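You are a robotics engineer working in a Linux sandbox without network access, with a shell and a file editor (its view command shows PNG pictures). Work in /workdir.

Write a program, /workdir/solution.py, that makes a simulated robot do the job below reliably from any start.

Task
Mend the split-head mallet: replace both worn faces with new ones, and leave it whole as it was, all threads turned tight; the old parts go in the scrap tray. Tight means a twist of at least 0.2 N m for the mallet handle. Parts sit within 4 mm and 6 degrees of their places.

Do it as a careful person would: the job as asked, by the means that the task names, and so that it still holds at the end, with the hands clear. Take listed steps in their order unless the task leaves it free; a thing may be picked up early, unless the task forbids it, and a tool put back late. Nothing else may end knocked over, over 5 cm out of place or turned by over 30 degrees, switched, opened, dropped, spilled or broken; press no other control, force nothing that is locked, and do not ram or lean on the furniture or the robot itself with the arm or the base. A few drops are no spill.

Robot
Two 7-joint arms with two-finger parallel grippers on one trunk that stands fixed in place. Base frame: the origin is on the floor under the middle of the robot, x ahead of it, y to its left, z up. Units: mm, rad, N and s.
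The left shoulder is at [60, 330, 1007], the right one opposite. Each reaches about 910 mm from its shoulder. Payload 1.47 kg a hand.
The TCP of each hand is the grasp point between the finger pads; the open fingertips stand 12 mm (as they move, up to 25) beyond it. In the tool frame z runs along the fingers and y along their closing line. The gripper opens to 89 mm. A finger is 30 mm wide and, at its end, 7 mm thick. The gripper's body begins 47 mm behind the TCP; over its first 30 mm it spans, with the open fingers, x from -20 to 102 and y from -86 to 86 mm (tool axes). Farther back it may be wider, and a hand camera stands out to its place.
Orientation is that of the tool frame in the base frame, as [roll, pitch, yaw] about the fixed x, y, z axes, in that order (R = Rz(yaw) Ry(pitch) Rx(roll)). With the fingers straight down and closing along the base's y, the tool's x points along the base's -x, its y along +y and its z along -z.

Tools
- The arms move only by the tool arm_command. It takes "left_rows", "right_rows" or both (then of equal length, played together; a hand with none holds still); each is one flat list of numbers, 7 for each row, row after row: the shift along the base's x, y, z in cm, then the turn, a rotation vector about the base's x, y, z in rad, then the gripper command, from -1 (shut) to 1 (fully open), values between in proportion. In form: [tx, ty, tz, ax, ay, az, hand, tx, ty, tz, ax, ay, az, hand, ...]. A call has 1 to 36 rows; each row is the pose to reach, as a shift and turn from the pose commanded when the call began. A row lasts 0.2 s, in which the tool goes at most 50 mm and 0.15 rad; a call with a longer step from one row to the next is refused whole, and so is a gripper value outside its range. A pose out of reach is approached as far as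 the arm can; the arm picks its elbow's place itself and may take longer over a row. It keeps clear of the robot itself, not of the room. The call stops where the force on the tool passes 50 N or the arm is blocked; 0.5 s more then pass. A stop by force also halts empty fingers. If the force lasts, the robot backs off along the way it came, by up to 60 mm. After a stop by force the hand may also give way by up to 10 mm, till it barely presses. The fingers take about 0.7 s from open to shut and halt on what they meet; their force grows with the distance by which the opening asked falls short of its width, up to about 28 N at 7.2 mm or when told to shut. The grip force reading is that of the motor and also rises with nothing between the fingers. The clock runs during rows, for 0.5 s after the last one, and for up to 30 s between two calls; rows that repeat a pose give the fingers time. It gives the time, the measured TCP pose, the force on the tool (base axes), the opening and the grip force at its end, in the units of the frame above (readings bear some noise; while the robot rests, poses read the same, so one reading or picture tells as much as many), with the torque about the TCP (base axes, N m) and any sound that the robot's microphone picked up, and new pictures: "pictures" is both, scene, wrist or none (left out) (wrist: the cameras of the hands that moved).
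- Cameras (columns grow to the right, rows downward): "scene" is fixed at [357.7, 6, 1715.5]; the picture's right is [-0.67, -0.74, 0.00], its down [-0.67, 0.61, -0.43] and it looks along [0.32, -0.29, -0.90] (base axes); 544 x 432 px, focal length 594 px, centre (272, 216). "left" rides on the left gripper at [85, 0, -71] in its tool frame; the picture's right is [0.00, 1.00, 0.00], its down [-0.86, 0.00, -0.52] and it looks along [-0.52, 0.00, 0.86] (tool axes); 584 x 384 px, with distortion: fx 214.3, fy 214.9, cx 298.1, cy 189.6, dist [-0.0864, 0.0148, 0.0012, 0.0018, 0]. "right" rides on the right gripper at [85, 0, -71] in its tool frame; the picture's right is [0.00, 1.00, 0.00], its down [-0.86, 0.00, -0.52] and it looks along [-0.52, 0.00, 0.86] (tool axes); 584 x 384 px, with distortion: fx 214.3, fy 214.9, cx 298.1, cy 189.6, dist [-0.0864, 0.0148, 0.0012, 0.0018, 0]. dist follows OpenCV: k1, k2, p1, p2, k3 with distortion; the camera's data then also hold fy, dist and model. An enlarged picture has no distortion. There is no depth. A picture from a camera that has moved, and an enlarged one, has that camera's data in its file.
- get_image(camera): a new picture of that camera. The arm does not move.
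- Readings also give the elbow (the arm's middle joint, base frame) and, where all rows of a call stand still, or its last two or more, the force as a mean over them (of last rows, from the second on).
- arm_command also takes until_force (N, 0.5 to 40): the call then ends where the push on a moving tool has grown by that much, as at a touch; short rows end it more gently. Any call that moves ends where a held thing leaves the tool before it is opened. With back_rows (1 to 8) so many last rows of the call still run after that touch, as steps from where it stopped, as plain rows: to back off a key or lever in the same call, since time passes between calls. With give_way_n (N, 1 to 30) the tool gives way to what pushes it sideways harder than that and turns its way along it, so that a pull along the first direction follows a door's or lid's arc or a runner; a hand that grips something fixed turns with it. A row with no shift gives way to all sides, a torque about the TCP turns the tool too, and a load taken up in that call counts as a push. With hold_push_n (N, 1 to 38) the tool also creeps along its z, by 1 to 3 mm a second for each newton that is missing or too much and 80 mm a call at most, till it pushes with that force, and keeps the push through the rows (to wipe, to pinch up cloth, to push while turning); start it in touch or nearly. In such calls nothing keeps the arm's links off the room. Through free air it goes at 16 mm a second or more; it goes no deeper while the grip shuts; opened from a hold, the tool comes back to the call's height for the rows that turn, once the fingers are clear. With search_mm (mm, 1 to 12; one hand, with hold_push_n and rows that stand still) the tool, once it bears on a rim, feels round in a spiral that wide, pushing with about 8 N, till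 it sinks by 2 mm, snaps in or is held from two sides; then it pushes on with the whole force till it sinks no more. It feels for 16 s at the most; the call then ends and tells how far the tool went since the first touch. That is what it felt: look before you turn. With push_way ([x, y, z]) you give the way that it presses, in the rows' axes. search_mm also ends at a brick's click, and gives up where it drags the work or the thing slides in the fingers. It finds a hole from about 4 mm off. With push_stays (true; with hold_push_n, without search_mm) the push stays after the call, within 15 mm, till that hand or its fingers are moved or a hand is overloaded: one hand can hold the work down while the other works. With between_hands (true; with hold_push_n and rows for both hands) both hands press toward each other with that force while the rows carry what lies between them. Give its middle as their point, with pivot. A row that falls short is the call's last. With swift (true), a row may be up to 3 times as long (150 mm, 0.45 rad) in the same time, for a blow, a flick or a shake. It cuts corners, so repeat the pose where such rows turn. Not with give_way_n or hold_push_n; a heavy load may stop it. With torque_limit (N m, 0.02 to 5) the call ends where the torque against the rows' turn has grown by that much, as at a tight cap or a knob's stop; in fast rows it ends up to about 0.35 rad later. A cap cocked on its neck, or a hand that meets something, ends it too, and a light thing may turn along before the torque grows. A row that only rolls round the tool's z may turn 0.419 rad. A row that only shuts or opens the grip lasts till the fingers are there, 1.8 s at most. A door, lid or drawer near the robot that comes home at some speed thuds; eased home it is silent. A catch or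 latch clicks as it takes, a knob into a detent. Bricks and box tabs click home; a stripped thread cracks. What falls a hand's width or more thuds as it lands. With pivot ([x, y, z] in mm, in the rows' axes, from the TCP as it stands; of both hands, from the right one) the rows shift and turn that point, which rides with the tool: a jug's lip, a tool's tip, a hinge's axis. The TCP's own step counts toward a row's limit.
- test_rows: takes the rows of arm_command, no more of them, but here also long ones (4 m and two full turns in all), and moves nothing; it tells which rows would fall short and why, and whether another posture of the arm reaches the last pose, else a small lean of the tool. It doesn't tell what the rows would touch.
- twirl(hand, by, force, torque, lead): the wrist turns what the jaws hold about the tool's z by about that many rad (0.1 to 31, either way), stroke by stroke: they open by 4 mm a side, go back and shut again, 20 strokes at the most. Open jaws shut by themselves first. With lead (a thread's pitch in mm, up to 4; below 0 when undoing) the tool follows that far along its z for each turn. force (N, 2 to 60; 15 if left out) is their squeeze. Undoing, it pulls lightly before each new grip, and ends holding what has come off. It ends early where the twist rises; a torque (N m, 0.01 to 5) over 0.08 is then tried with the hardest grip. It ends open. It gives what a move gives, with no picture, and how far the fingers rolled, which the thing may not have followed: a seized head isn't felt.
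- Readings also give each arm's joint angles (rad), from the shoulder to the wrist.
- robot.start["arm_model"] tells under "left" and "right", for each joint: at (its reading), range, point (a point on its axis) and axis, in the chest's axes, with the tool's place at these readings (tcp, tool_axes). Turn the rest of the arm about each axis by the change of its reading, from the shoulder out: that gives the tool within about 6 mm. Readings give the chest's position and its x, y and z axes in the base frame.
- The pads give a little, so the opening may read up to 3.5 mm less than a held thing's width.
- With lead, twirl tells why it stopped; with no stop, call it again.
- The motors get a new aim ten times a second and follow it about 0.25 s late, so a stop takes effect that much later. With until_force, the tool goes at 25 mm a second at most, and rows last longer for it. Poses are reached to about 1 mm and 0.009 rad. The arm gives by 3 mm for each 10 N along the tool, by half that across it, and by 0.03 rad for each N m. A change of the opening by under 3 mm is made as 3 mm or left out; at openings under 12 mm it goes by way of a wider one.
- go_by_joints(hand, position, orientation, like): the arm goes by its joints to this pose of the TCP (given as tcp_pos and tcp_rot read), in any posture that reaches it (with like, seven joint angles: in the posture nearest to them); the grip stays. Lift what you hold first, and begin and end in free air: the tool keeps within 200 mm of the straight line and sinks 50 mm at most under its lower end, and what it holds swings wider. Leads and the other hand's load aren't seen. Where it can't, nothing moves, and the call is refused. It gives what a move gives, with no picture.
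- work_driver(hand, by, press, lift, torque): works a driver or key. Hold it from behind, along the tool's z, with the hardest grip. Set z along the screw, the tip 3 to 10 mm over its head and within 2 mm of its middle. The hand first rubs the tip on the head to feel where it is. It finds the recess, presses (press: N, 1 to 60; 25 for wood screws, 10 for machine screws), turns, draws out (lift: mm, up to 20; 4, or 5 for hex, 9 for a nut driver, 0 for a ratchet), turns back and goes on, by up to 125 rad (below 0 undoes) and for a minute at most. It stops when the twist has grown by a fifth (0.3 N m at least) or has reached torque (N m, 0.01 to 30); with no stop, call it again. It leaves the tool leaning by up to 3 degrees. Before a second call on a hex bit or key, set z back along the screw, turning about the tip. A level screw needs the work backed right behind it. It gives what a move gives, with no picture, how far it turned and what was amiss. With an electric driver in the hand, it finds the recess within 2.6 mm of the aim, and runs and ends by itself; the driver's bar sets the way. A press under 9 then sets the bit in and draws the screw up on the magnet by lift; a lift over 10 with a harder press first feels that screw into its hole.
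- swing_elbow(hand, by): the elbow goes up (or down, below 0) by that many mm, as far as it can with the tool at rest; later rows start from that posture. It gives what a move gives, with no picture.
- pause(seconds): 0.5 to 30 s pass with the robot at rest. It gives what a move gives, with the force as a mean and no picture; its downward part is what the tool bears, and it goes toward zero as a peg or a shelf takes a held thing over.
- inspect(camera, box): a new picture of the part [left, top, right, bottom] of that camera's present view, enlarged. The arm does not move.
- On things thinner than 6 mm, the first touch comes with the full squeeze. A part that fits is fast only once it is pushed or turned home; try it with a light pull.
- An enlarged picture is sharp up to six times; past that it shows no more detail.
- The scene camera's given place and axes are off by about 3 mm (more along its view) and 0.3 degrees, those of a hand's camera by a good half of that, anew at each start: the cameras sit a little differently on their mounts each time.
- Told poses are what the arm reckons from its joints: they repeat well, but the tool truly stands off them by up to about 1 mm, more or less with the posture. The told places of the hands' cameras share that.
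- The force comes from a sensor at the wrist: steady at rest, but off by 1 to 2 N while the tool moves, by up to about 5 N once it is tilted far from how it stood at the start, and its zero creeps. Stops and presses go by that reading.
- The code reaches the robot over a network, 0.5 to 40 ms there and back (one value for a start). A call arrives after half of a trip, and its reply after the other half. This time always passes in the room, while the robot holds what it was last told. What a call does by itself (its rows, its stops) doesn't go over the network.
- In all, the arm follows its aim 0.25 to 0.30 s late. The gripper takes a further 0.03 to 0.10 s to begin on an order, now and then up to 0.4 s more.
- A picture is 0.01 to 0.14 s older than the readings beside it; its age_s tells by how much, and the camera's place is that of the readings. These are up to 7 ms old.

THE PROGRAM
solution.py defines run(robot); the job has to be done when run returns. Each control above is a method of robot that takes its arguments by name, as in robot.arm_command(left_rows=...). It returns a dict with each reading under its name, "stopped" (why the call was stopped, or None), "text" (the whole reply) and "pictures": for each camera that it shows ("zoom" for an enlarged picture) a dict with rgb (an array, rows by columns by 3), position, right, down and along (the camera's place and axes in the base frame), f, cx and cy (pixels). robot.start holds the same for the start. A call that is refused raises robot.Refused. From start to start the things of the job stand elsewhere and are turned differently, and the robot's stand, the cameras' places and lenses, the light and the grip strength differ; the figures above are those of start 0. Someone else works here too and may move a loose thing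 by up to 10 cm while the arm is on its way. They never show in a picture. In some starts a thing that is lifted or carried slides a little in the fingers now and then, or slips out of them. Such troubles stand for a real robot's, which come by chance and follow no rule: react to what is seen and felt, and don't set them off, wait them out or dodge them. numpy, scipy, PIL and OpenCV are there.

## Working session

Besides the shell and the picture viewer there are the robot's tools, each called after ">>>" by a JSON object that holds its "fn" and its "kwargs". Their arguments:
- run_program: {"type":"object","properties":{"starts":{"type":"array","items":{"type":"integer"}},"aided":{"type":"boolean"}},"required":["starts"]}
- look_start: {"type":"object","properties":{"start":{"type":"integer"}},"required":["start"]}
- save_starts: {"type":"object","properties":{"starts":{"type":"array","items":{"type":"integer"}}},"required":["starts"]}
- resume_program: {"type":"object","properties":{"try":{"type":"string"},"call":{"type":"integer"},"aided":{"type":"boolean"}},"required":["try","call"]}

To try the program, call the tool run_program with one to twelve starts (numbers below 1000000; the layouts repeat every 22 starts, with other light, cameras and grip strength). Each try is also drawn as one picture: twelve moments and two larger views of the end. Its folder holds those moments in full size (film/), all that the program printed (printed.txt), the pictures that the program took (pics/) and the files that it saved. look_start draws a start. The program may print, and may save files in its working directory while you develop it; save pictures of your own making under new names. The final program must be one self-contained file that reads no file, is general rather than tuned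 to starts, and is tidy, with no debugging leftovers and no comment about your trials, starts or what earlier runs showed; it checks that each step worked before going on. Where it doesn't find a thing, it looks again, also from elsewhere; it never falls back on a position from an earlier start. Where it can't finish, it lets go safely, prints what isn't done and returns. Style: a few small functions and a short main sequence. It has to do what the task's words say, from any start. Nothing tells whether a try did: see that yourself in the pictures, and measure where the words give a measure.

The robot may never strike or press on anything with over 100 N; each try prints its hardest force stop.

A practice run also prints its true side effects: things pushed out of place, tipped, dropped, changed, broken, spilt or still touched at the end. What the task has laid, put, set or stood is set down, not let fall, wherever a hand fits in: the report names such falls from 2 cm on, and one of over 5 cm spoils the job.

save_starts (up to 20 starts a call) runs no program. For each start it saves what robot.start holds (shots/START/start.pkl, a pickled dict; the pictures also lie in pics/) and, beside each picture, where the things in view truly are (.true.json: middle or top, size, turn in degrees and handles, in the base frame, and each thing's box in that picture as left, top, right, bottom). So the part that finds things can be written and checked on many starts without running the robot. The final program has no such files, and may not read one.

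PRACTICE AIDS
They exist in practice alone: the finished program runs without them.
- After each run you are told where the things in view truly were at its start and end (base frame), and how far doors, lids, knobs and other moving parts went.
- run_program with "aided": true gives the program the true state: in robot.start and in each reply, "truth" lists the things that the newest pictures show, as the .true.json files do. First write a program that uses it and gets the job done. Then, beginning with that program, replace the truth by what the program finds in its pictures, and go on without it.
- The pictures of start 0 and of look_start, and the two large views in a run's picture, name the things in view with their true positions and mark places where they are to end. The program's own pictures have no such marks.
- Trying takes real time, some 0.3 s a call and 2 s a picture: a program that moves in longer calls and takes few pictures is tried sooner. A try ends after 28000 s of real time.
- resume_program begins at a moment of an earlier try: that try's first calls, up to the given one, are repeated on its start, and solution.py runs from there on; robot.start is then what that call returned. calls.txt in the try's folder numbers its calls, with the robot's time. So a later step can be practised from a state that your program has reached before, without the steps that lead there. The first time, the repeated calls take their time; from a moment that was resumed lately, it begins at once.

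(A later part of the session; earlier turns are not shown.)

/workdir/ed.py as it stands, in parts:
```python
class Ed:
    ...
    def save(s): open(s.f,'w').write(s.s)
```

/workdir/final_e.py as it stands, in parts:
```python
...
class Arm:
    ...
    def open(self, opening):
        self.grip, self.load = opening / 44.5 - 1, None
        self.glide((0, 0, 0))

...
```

>>> {"fn": "run_program", "kwargs": {"starts": [243,244,245,246,247,248,249,250,251,252,253,254]}}

```text
start 243: the program ran to its end; ended at 731 s after 321 calls; force stops 0; side effects: none; picture: runs/057_start243/film.png
truly, at the start (base frame, mm): new face middle [643.0, -323.0, 757.0], turned -84.0 degrees; new face middle [745.0, -448.0, 757.0], turned -139.0 degrees; mallet jaw middle [705.0, -180.0, 793.0], turned -90.0 degrees; mallet handle middle [705.0, -180.0, 917.0], turned -90.0 degrees; worn face middle [705.0, -145.0, 776.0], turned -177.0 degrees; worn face middle [705.0, -215.0, 776.0], turned -165.0 degrees; scrap top [657.0, 3.0, 744.0], turned -55.0 degrees
truly, at the end (base frame, mm): new face middle [706.0, -144.0, 775.0], turned -2.0 degrees; new face middle [704.0, -216.0, 775.0], turned 178.0 degrees; mallet jaw middle [705.0, -180.0, 792.0], turned -92.0 degrees; mallet handle middle [705.0, -180.0, 916.0], turned -83.0 degrees; worn face middle [681.0, -23.0, 763.0], turned 36.0 degrees; worn face middle [652.0, 17.0, 763.0], turned 35.0 degrees; scrap top [657.0, 3.0, 744.0], turned -55.0 degrees; mallet crown middle [705.0, -180.0, 787.0], turned -92.0 degrees; mallet leaflet middle [846.0, -180.0, 890.0], turned -90.0 degrees; nail set middle [684.0, 166.0, 756.0], turned -90.0 degrees; scrap tray middle [657.0, 3.0, 753.0], turned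 -55.0 degrees; green curved claw hammer middle [690.0, 264.0, 751.0], turned -90.0 degrees; hammer peg middle [622.0, 511.0, 782.0], turned -90.0 degrees; yellow tack hammer middle [678.0, 398.0, 748.0], turned -90.0 degrees; hammer peg middle [664.0, 511.0, 782.0], turned -90.0 degrees; hammer peg middle [706.0, 511.0, 782.0], turned -90.0 degrees

start 244: the program ran to its end; ended at 705 s after 302 calls; force stops 0; side effects: none; picture: runs/057_start244/film.png
truly, at the start (base frame, mm): new face middle [622.0, -335.0, 757.0], turned 52.0 degrees; new face middle [742.0, -412.0, 757.0], turned -75.0 degrees; mallet jaw middle [705.0, -230.0, 793.0], turned -90.0 degrees; mallet handle middle [705.0, -230.0, 917.0], turned -90.0 degrees; worn face middle [705.0, -195.0, 776.0], turned -177.0 degrees; worn face middle [705.0, -265.0, 776.0], turned -165.0 degrees; scrap top [678.0, -79.0, 744.0], turned -95.0 degrees; scrap tray middle [678.0, -79.0, 753.0], turned -95.0 degrees; nail set middle [684.0, 116.0, 756.0], turned -90.0 degrees
truly, at the end (base frame, mm): new face middle [706.0, -195.0, 775.0], turned 179.0 degrees; new face middle [704.0, -266.0, 775.0], turned 179.0 degrees; mallet jaw middle [705.0, -230.0, 792.0], turned -91.0 degrees; mallet handle middle [705.0, -230.0, 916.0], turned -77.0 degrees; worn face middle [675.0, -112.0, 763.0], turned -4.0 degrees; worn face middle [680.0, -63.0, 763.0], turned -5.0 degrees; scrap top [678.0, -79.0, 744.0], turned -95.0 degrees; mallet crown middle [705.0, -230.0, 787.0], turned -91.0 degrees; mallet leaflet middle [831.0, -252.0, 890.0], turned -90.0 degrees; hammer peg middle [622.0, 461.0, 782.0], turned -90.0 degrees; scrap tray middle [678.0, -79.0, 753.0], turned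 -95.0 degrees; nail set middle [684.0, 116.0, 756.0], turned -90.0 degrees; hammer peg middle [664.0, 461.0, 782.0], turned -90.0 degrees; green curved claw hammer middle [690.0, 214.0, 751.0], turned -90.0 degrees; yellow tack hammer middle [678.0, 348.0, 748.0], turned -90.0 degrees; hammer peg middle [622.0, 509.0, 782.0], turned -90.0 degrees

start 245: the program ran to its end; ended at 687 s after 305 calls; force stops 0; side effects: none; picture: runs/057_start245/film.png
truly, at the start (base frame, mm): new face middle [726.0, -366.0, 757.0], turned -29.0 degrees; new face middle [608.0, -405.0, 757.0], turned 8.0 degrees; mallet jaw middle [705.0, -230.0, 793.0], turned -90.0 degrees; mallet handle middle [705.0, -230.0, 917.0], turned -90.0 degrees; worn face middle [705.0, -195.0, 776.0], turned -177.0 degrees; worn face middle [705.0, -265.0, 776.0], turned -165.0 degrees; scrap top [652.0, -62.0, 744.0], turned -176.0 degrees; scrap tray middle [652.0, -62.0, 753.0], turned -176.0 degrees
truly, at the end (base frame, mm): new face middle [704.0, -265.0, 775.0], turned 178.0 degrees; new face middle [706.0, -194.0, 775.0], turned -2.0 degrees; mallet jaw middle [705.0, -230.0, 792.0], turned -92.0 degrees; mallet handle middle [704.0, -230.0, 916.0], turned -85.0 degrees; worn face middle [624.0, -64.0, 763.0], turned 93.0 degrees; worn face middle [672.0, -55.0, 763.0], turned -87.0 degrees; scrap top [652.0, -62.0, 744.0], turned -176.0 degrees; mallet crown middle [705.0, -230.0, 787.0], turned -92.0 degrees; mallet leaflet middle [846.0, -230.0, 890.0], turned -90.0 degrees; hammer peg middle [622.0, 461.0, 782.0], turned -90.0 degrees; scrap tray middle [652.0, -62.0, 753.0], turned -176.0 degrees; nail set middle [684.0, 116.0, 756.0], turned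 -90.0 degrees; hammer peg middle [664.0, 461.0, 782.0], turned -90.0 degrees; green curved claw hammer middle [690.0, 214.0, 751.0], turned -90.0 degrees; yellow tack hammer middle [678.0, 348.0, 748.0], turned -90.0 degrees; hammer peg middle [622.0, 509.0, 782.0], turned -90.0 degrees

start 246: the program ran to its end; ended at 743 s after 339 calls; force stops 0; side effects: none; picture: runs/057_start246/film.png
truly, at the start (base frame, mm): new face middle [617.0, -523.0, 757.0], turned 68.0 degrees; new face middle [734.0, -372.0, 757.0], turned -96.0 degrees; mallet jaw middle [705.0, -230.0, 793.0], turned -90.0 degrees; mallet handle middle [705.0, -230.0, 917.0], turned -90.0 degrees; worn face middle [705.0, -195.0, 776.0], turned -177.0 degrees; worn face middle [705.0, -265.0, 776.0], turned -165.0 degrees; scrap top [666.0, -30.0, 744.0], turned -65.0 degrees
truly, at the end (base frame, mm): new face middle [706.0, -194.0, 775.0], turned 178.0 degrees; new face middle [704.0, -265.0, 775.0], turned 178.0 degrees; mallet jaw middle [705.0, -230.0, 792.0], turned -92.0 degrees; mallet handle middle [705.0, -230.0, 916.0], turned -78.0 degrees; worn face middle [681.0, -61.0, 763.0], turned 25.0 degrees; worn face middle [653.0, -7.0, 763.0], turned 21.0 degrees; scrap top [666.0, -30.0, 744.0], turned -65.0 degrees; mallet crown middle [705.0, -230.0, 787.0], turned -92.0 degrees; mallet leaflet middle [839.0, -147.0, 890.0], turned -89.0 degrees; hammer peg middle [622.0, 461.0, 782.0], turned -90.0 degrees; nail set middle [684.0, 116.0, 756.0], turned -90.0 degrees; hammer peg middle [664.0, 461.0, 782.0], turned -90.0 degrees; green curved claw hammer middle [690.0, 214.0, 751.0], turned -90.0 degrees; yellow tack hammer middle [678.0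, 348.0, 748.0], turned -90.0 degrees; scrap tray middle [666.0, -30.0, 753.0], turned -65.0 degrees; hammer peg middle [622.0, 509.0, 782.0], turned -90.0 degrees
Mishap: the right hand has lost its part.
Mishap: the right hand has lost its part.

start 247: the program ran to its end; ended at 741 s after 326 calls; force stops 0; side effects: none; picture: runs/057_start247/film.png
truly, at the start (base frame, mm): new face middle [700.0, -354.0, 757.0], turned 141.0 degrees; new face middle [663.0, -238.0, 757.0], turned 57.0 degrees; mallet jaw middle [705.0, -130.0, 793.0], turned -90.0 degrees; mallet handle middle [705.0, -130.0, 917.0], turned -90.0 degrees; worn face middle [705.0, -95.0, 776.0], turned -177.0 degrees; worn face middle [705.0, -165.0, 776.0], turned -165.0 degrees; scrap top [646.0, 59.0, 744.0], turned -50.0 degrees; scrap tray middle [646.0, 59.0, 753.0], turned -50.0 degrees
truly, at the end (base frame, mm): new face middle [704.0, -166.0, 775.0], turned -2.0 degrees; new face middle [706.0, -95.0, 775.0], turned 178.0 degrees; mallet jaw middle [705.0, -131.0, 792.0], turned -92.0 degrees; mallet handle middle [705.0, -130.0, 916.0], turned -73.0 degrees; worn face middle [667.0, 33.0, 763.0], turned 42.0 degrees; worn face middle [638.0, 69.0, 763.0], turned 40.0 degrees; scrap top [646.0, 59.0, 744.0], turned -50.0 degrees; mallet crown middle [705.0, -130.0, 787.0], turned -91.0 degrees; nail set middle [684.0, 216.0, 756.0], turned -90.0 degrees; mallet leaflet middle [842.0, -201.0, 890.0], turned -89.0 degrees; scrap tray middle [646.0, 59.0, 753.0], turned -50.0 degrees; green curved claw hammer middle [690.0, 314.0, 751.0], turned -90.0 degrees; yellow tack hammer middle [678.0, 448.0, 748.0], turned -90.0 degrees; hammer peg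 middle [622.0, 561.0, 782.0], turned -90.0 degrees; hammer peg middle [664.0, 561.0, 782.0], turned -90.0 degrees; hammer peg middle [706.0, 561.0, 782.0], turned -90.0 degrees
Mishap: the right hand has lost its part.

start 248: the program ran to its end; ended at 703 s after 307 calls; force stops 0; side effects: none; picture: runs/057_start248/film.png
truly, at the start (base frame, mm): new face middle [840.0, -441.0, 757.0], turned 21.0 degrees; new face middle [595.0, -314.0, 757.0], turned 12.0 degrees; mallet jaw middle [705.0, -130.0, 793.0], turned -90.0 degrees; mallet handle middle [705.0, -130.0, 917.0], turned -90.0 degrees; worn face middle [705.0, -95.0, 776.0], turned -177.0 degrees; worn face middle [705.0, -165.0, 776.0], turned -165.0 degrees; scrap top [620.0, 31.0, 744.0], turned 76.0 degrees
truly, at the end (base frame, mm): new face middle [704.0, -165.0, 775.0], turned -2.0 degrees; new face middle [706.0, -94.0, 775.0], turned -2.0 degrees; mallet jaw middle [705.0, -130.0, 792.0], turned -92.0 degrees; mallet handle middle [705.0, -130.0, 916.0], turned -68.0 degrees; worn face middle [613.0, -1.0, 763.0], turned -13.0 degrees; worn face middle [625.0, 46.0, 763.0], turned -13.0 degrees; scrap top [620.0, 31.0, 744.0], turned 76.0 degrees; mallet crown middle [705.0, -130.0, 787.0], turned -92.0 degrees; mallet leaflet middle [824.0, -63.0, 890.0], turned -88.0 degrees; nail set middle [684.0, 216.0, 756.0], turned -90.0 degrees; scrap tray middle [620.0, 31.0, 753.0], turned 76.0 degrees; green curved claw hammer middle [690.0, 314.0, 751.0], turned -90.0 degrees; yellow tack hammer middle [678.0, 448.0, 748.0], turned -90.0 degrees; hammer peg middle [622.0, 561.0, 782.0], turned -90.0 degrees; hammer peg middle [664.0, 561.0, 782.0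], turned -90.0 degrees; hammer peg middle [706.0, 561.0, 782.0], turned -90.0 degrees

start 249: the program ran to its end; ended at 723 s after 312 calls; force stops 0; side effects: none; picture: runs/057_start249/film.png
truly, at the start (base frame, mm): new face middle [732.0, -486.0, 757.0], turned 169.0 degrees; new face middle [580.0, -334.0, 757.0], turned 67.0 degrees; mallet jaw middle [705.0, -230.0, 793.0], turned -90.0 degrees; mallet handle middle [705.0, -230.0, 917.0], turned -90.0 degrees; worn face middle [705.0, -195.0, 776.0], turned -177.0 degrees; worn face middle [705.0, -265.0, 776.0], turned -165.0 degrees; scrap top [642.0, -47.0, 744.0], turned -64.0 degrees; scrap tray middle [642.0, -47.0, 753.0], turned -64.0 degrees
truly, at the end (base frame, mm): new face middle [704.0, -265.0, 775.0], turned 178.0 degrees; new face middle [706.0, -195.0, 775.0], turned 178.0 degrees; mallet jaw middle [705.0, -230.0, 792.0], turned -92.0 degrees; mallet handle middle [705.0, -230.0, 916.0], turned -76.0 degrees; worn face middle [659.0, -78.0, 763.0], turned 26.0 degrees; worn face middle [637.0, -34.0, 763.0], turned 27.0 degrees; scrap top [642.0, -47.0, 744.0], turned -64.0 degrees; mallet crown middle [705.0, -230.0, 787.0], turned -91.0 degrees; mallet leaflet middle [839.0, -255.0, 890.0], turned -89.0 degrees; hammer peg middle [622.0, 461.0, 782.0], turned -90.0 degrees; nail set middle [684.0, 116.0, 756.0], turned -90.0 degrees; hammer peg middle [664.0, 461.0, 782.0], turned -90.0 degrees; scrap tray middle [642.0, -47.0, 753.0], turned -64.0 degrees; green curved claw hammer middle [690.0, 214.0, 751.0], turned -90.0 degrees; yellow tack hammer middle [678.0, 348.0, 748.0], turned -90.0 degrees; hammer peg middle [622.0, 509.0, 782.0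], turned -90.0 degrees

start 250: the program ran to its end; ended at 698 s after 303 calls; force stops 0; side effects: none; picture: runs/057_start250/film.png
truly, at the start (base frame, mm): new face middle [819.0, -444.0, 757.0], turned 74.0 degrees; new face middle [635.0, -255.0, 757.0], turned 111.0 degrees; mallet jaw middle [705.0, -130.0, 793.0], turned -90.0 degrees; mallet handle middle [705.0, -130.0, 917.0], turned -90.0 degrees; worn face middle [705.0, -95.0, 776.0], turned -177.0 degrees; worn face middle [705.0, -165.0, 776.0], turned -165.0 degrees; scrap top [635.0, 68.0, 744.0], turned -110.0 degrees
truly, at the end (base frame, mm): new face middle [704.0, -166.0, 775.0], turned -1.0 degrees; new face middle [706.0, -95.0, 775.0], turned 179.0 degrees; mallet jaw middle [705.0, -130.0, 792.0], turned -91.0 degrees; mallet handle middle [705.0, -130.0, 916.0], turned -68.0 degrees; worn face middle [623.0, 38.0, 763.0], turned -19.0 degrees; worn face middle [640.0, 84.0, 763.0], turned -18.0 degrees; scrap top [635.0, 68.0, 744.0], turned -110.0 degrees; mallet crown middle [705.0, -130.0, 787.0], turned -91.0 degrees; nail set middle [684.0, 216.0, 756.0], turned -90.0 degrees; mallet leaflet middle [845.0, -160.0, 890.0], turned -90.0 degrees; scrap tray middle [635.0, 68.0, 753.0], turned -110.0 degrees; green curved claw hammer middle [690.0, 314.0, 751.0], turned -90.0 degrees; yellow tack hammer middle [678.0, 448.0, 748.0], turned -90.0 degrees; hammer peg middle [622.0, 561.0, 782.0], turned -90.0 degrees; hammer peg middle [664.0, 561.0, 782.0], turned -90.0 degrees; hammer peg middle [706.0, 561.0, 782.0], turned -90.0 degrees

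start 251: the program ran to its end; ended at 709 s after 309 calls; force stops 0; side effects: none; picture: runs/057_start251/film.png
truly, at the start (base frame, mm): new face middle [725.0, -551.0, 757.0], turned -36.0 degrees; new face middle [675.0, -412.0, 757.0], turned -24.0 degrees; mallet jaw middle [705.0, -230.0, 793.0], turned -90.0 degrees; mallet handle middle [705.0, -230.0, 917.0], turned -90.0 degrees; worn face middle [705.0, -195.0, 776.0], turned -177.0 degrees; worn face middle [705.0, -265.0, 776.0], turned -165.0 degrees; scrap top [628.0, -18.0, 744.0], turned -116.0 degrees
truly, at the end (base frame, mm): new face middle [704.0, -266.0, 775.0], turned -2.0 degrees; new face middle [706.0, -195.0, 775.0], turned -2.0 degrees; mallet jaw middle [705.0, -230.0, 792.0], turned -92.0 degrees; mallet handle middle [705.0, -230.0, 916.0], turned -76.0 degrees; worn face middle [617.0, -46.0, 763.0], turned -25.0 degrees; worn face middle [637.0, -2.0, 763.0], turned -25.0 degrees; scrap top [628.0, -18.0, 744.0], turned -116.0 degrees; mallet crown middle [705.0, -230.0, 787.0], turned -92.0 degrees; mallet leaflet middle [846.0, -230.0, 890.0], turned -90.0 degrees; hammer peg middle [622.0, 461.0, 782.0], turned -90.0 degrees; nail set middle [684.0, 116.0, 756.0], turned -90.0 degrees; hammer peg middle [664.0, 461.0, 782.0], turned -90.0 degrees; green curved claw hammer middle [690.0, 214.0, 751.0], turned -90.0 degrees; yellow tack hammer middle [678.0, 348.0, 748.0], turned -90.0 degrees; scrap tray middle [628.0, -18.0, 753.0], turned -116.0 degrees; hammer peg middle [622.0, 509.0, 782.0], turned -90.0 degrees

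start 252: the program ran to its end; ended at 712 s after 302 calls; force stops 0; side effects: none; picture: runs/057_start252/film.png
truly, at the start (base frame, mm): new face middle [714.0, -282.0, 757.0], turned 149.0 degrees; new face middle [831.0, -386.0, 757.0], turned -103.0 degrees; mallet jaw middle [705.0, -130.0, 793.0], turned -90.0 degrees; mallet handle middle [705.0, -130.0, 917.0], turned -90.0 degrees; worn face middle [705.0, -95.0, 776.0], turned -177.0 degrees; worn face middle [705.0, -165.0, 776.0], turned -165.0 degrees; scrap top [670.0, 94.0, 744.0], turned -92.0 degrees
truly, at the end (base frame, mm): new face middle [706.0, -95.0, 775.0], turned 178.0 degrees; new face middle [704.0, -166.0, 775.0], turned 178.0 degrees; mallet jaw middle [705.0, -130.0, 792.0], turned -92.0 degrees; mallet handle middle [705.0, -130.0, 916.0], turned -67.0 degrees; worn face middle [669.0, 63.0, 763.0], turned -1.0 degrees; worn face middle [677.0, 110.0, 763.0], turned 179.0 degrees; scrap top [670.0, 94.0, 744.0], turned -92.0 degrees; mallet crown middle [705.0, -130.0, 787.0], turned -92.0 degrees; mallet leaflet middle [840.0, -120.0, 890.0], turned -88.0 degrees; nail set middle [684.0, 216.0, 756.0], turned -90.0 degrees; scrap tray middle [670.0, 94.0, 753.0], turned -92.0 degrees; green curved claw hammer middle [690.0, 314.0, 751.0], turned -90.0 degrees; yellow tack hammer middle [678.0, 448.0, 748.0], turned -90.0 degrees; hammer peg middle [622.0, 561.0, 782.0], turned -90.0 degrees; hammer peg middle [664.0, 561.0, 782.0], turned -90.0 degrees; hammer peg middle [706.0, 561.0, 782.0], turned -90.0 degrees

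start 253: the program ran to its end; ended at 751 s after 344 calls; force stops 0; side effects: none; picture: runs/057_start253/film.png
truly, at the start (base frame, mm): new face middle [622.0, -314.0, 757.0], turned -37.0 degrees; new face middle [705.0, -342.0, 757.0], turned 0.0 degrees; mallet jaw middle [705.0, -180.0, 793.0], turned -90.0 degrees; mallet handle middle [705.0, -180.0, 917.0], turned -90.0 degrees; worn face middle [705.0, -145.0, 776.0], turned -177.0 degrees; worn face middle [705.0, -215.0, 776.0], turned -165.0 degrees; scrap top [697.0, -6.0, 744.0], turned -109.0 degrees
truly, at the end (base frame, mm): new face middle [706.0, -144.0, 775.0], turned -2.0 degrees; new face middle [704.0, -216.0, 775.0], turned 178.0 degrees; mallet jaw middle [705.0, -180.0, 792.0], turned -92.0 degrees; mallet handle middle [705.0, -180.0, 916.0], turned -66.0 degrees; worn face middle [686.0, -36.0, 763.0], turned -18.0 degrees; worn face middle [703.0, 9.0, 763.0], turned -19.0 degrees; scrap top [697.0, -6.0, 744.0], turned -109.0 degrees; mallet crown middle [705.0, -180.0, 787.0], turned -92.0 degrees; mallet leaflet middle [833.0, -186.0, 890.0], turned -90.0 degrees; nail set middle [684.0, 166.0, 756.0], turned -90.0 degrees; green curved claw hammer middle [690.0, 264.0, 751.0], turned -90.0 degrees; scrap tray middle [697.0, -6.0, 753.0], turned -109.0 degrees; hammer peg middle [622.0, 511.0, 782.0], turned -90.0 degrees; yellow tack hammer middle [678.0, 398.0, 748.0], turned -90.0 degrees; hammer peg middle [664.0, 511.0, 782.0], turned -90.0 degrees; hammer peg middle [706.0, 511.0, 782.0], turned -90.0 degrees
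Mishap: the right hand has lost its part.
Mishap: the right hand has lost its part.

start 254: the program ran to its end; ended at 702 s after 313 calls; force stops 0; side effects: none; picture: runs/057_start254/film.png
truly, at the start (base frame, mm): new face middle [646.0, -293.0, 757.0], turned -85.0 degrees; new face middle [588.0, -392.0, 757.0], turned -125.0 degrees; mallet jaw middle [705.0, -130.0, 793.0], turned -90.0 degrees; mallet handle middle [705.0, -130.0, 917.0], turned -90.0 degrees; worn face middle [705.0, -95.0, 776.0], turned -177.0 degrees; worn face middle [705.0, -165.0, 776.0], turned -165.0 degrees; scrap top [696.0, 58.0, 744.0], turned -125.0 degrees
truly, at the end (base frame, mm): new face middle [704.0, -165.0, 775.0], turned 178.0 degrees; new face middle [706.0, -94.0, 775.0], turned -2.0 degrees; mallet jaw middle [705.0, -130.0, 792.0], turned -92.0 degrees; mallet handle middle [705.0, -130.0, 916.0], turned -62.0 degrees; worn face middle [678.0, 33.0, 763.0], turned -33.0 degrees; worn face middle [706.0, 75.0, 763.0], turned -35.0 degrees; scrap top [696.0, 58.0, 744.0], turned -125.0 degrees; mallet crown middle [705.0, -130.0, 787.0], turned -92.0 degrees; mallet leaflet middle [837.0, -173.0, 890.0], turned -90.0 degrees; nail set middle [684.0, 216.0, 756.0], turned -90.0 degrees; green curved claw hammer middle [690.0, 314.0, 751.0], turned -90.0 degrees; scrap tray middle [696.0, 58.0, 753.0], turned -125.0 degrees; yellow tack hammer middle [678.0, 448.0, 748.0], turned -90.0 degrees; hammer peg middle [622.0, 561.0, 782.0], turned -90.0 degrees; hammer peg middle [664.0, 561.0, 782.0], turned -90.0 degrees; hammer peg middle [706.0, 561.0, 782.0], turned -90.0 degrees
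```

```bash
cd /workdir && cmp solution.py runs/057_start254/solution.py && cmp solution.py final_e.py && echo same && grep -nE "open\(['\"]|truth|pickle|NOTE|import " solution.py; cat runs/057_start*/printed.txt | sort | uniq -c; python - <<'EOF'
from PIL import Image, ImageDraw
import glob
S=range(243,255)
W,H=400,318
im=Image.new('RGB',(4*W,3*H))
for i,s in enumerate(S):
    f=sorted(glob.glob(f'/workdir/runs/057_start{s}/film/*.png'))[-1]
    t=Image.open(f).convert('RGB').resize((W,H))
    ImageDraw.Draw(t).text((4,4),str(s),fill=(255,255,0))
    im.paste(t,((i%4)*W,(i//4)*H))
im.save('/workdir/ends_057.png')
EOF
```

```text
same
6:from collections import namedtuple
7:from contextlib import suppress
9:import cv2
10:import numpy as np
11:from scipy.optimize import least_squares
12:from scipy.spatial.transform import Rotation
      5 Mishap: the right hand has lost its part.
```

View /workdir/ends_057.png

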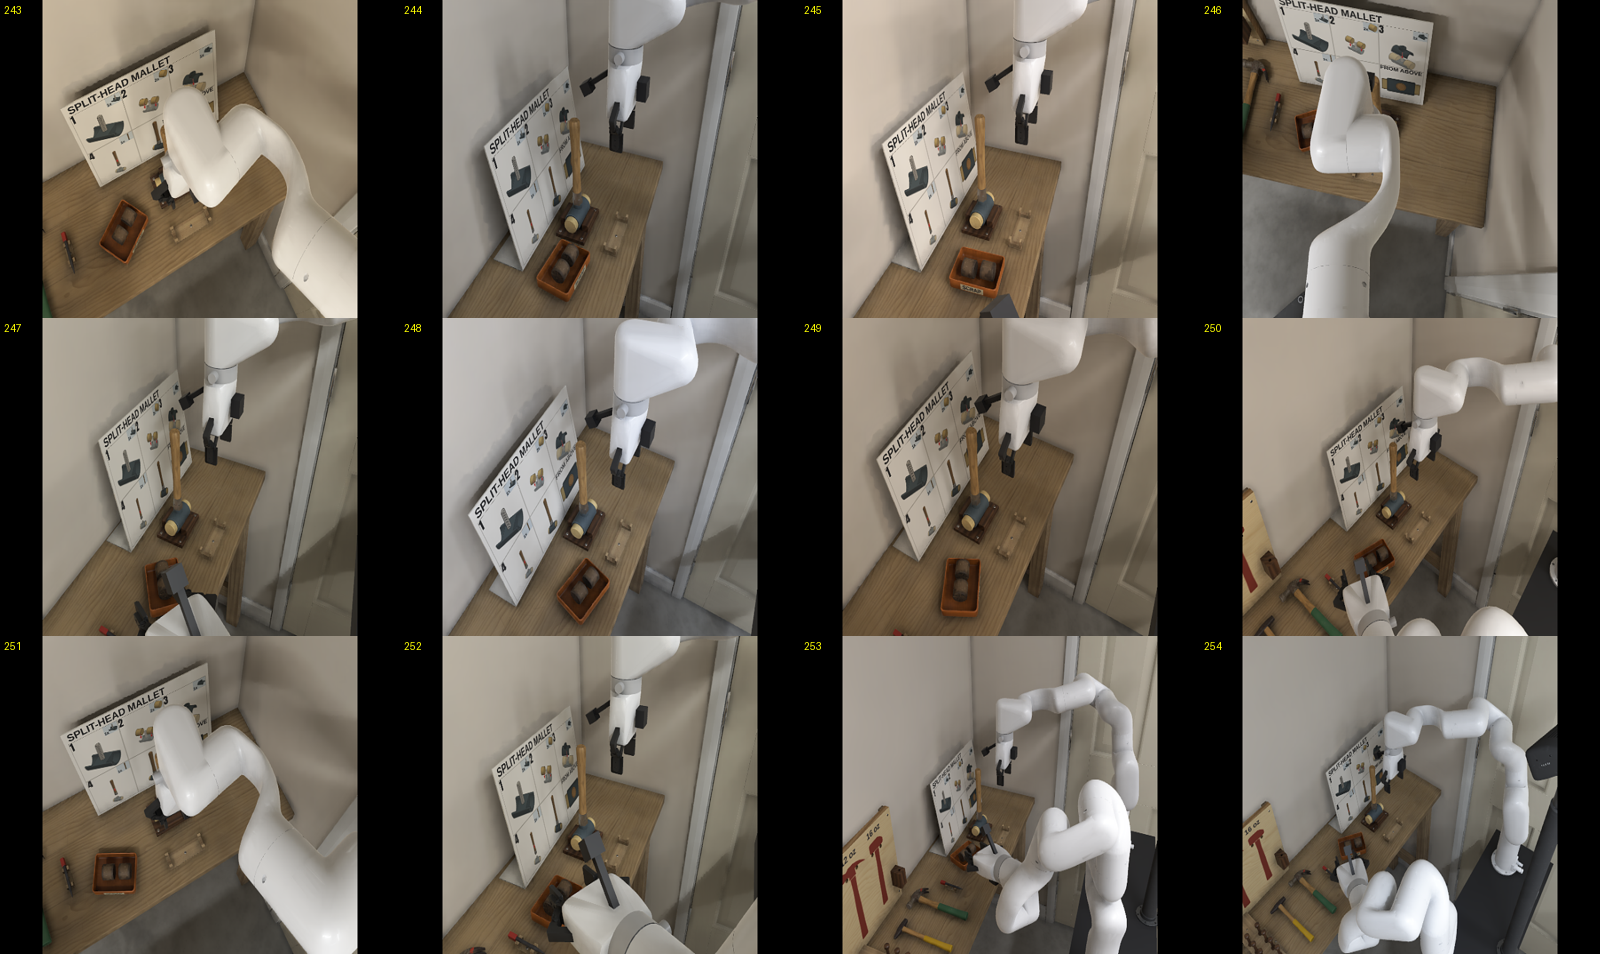

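View /workdir/runs/057_start253/film.png

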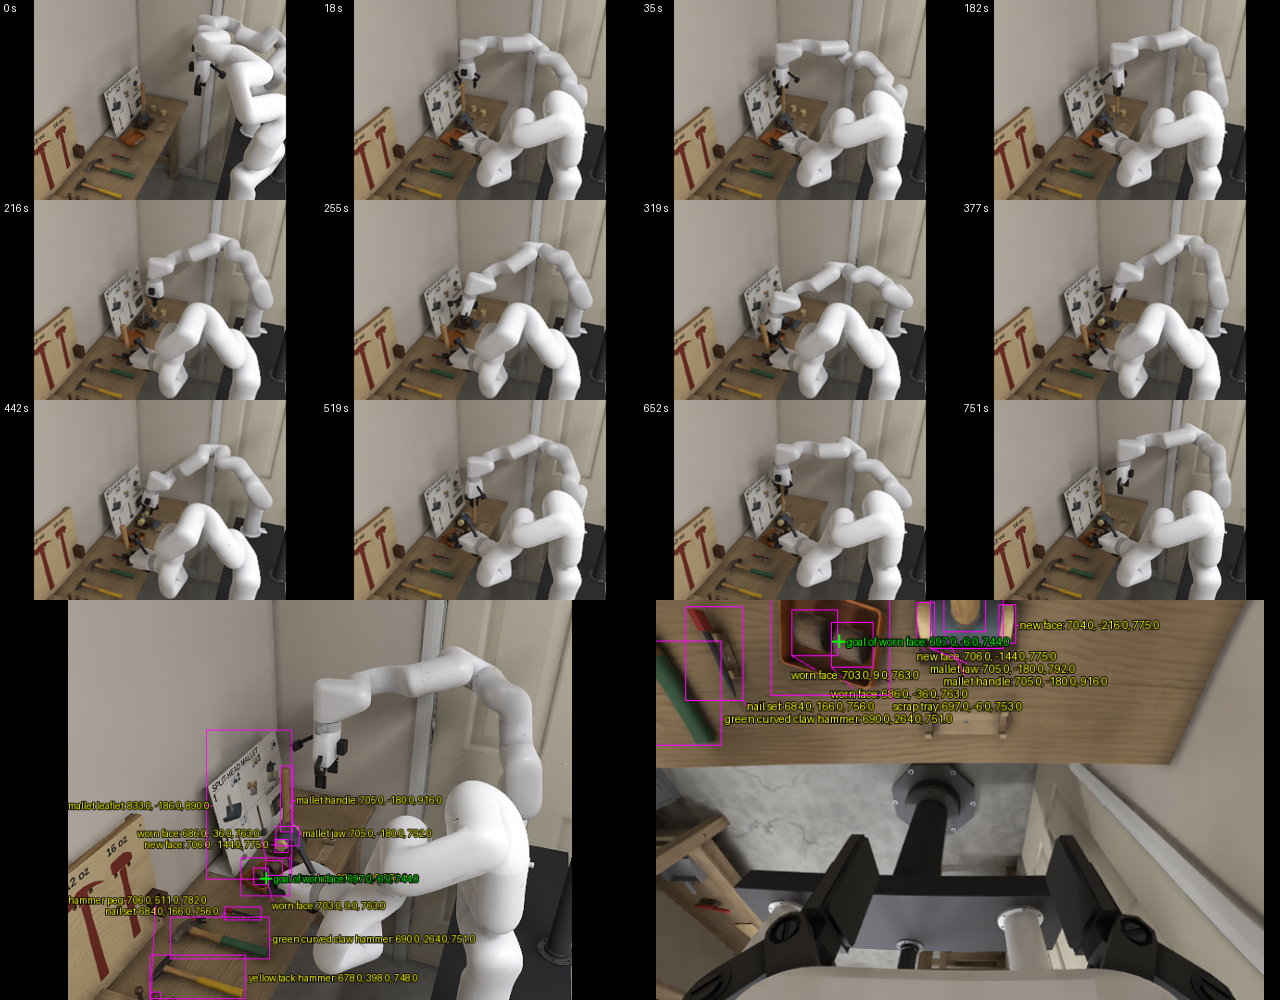

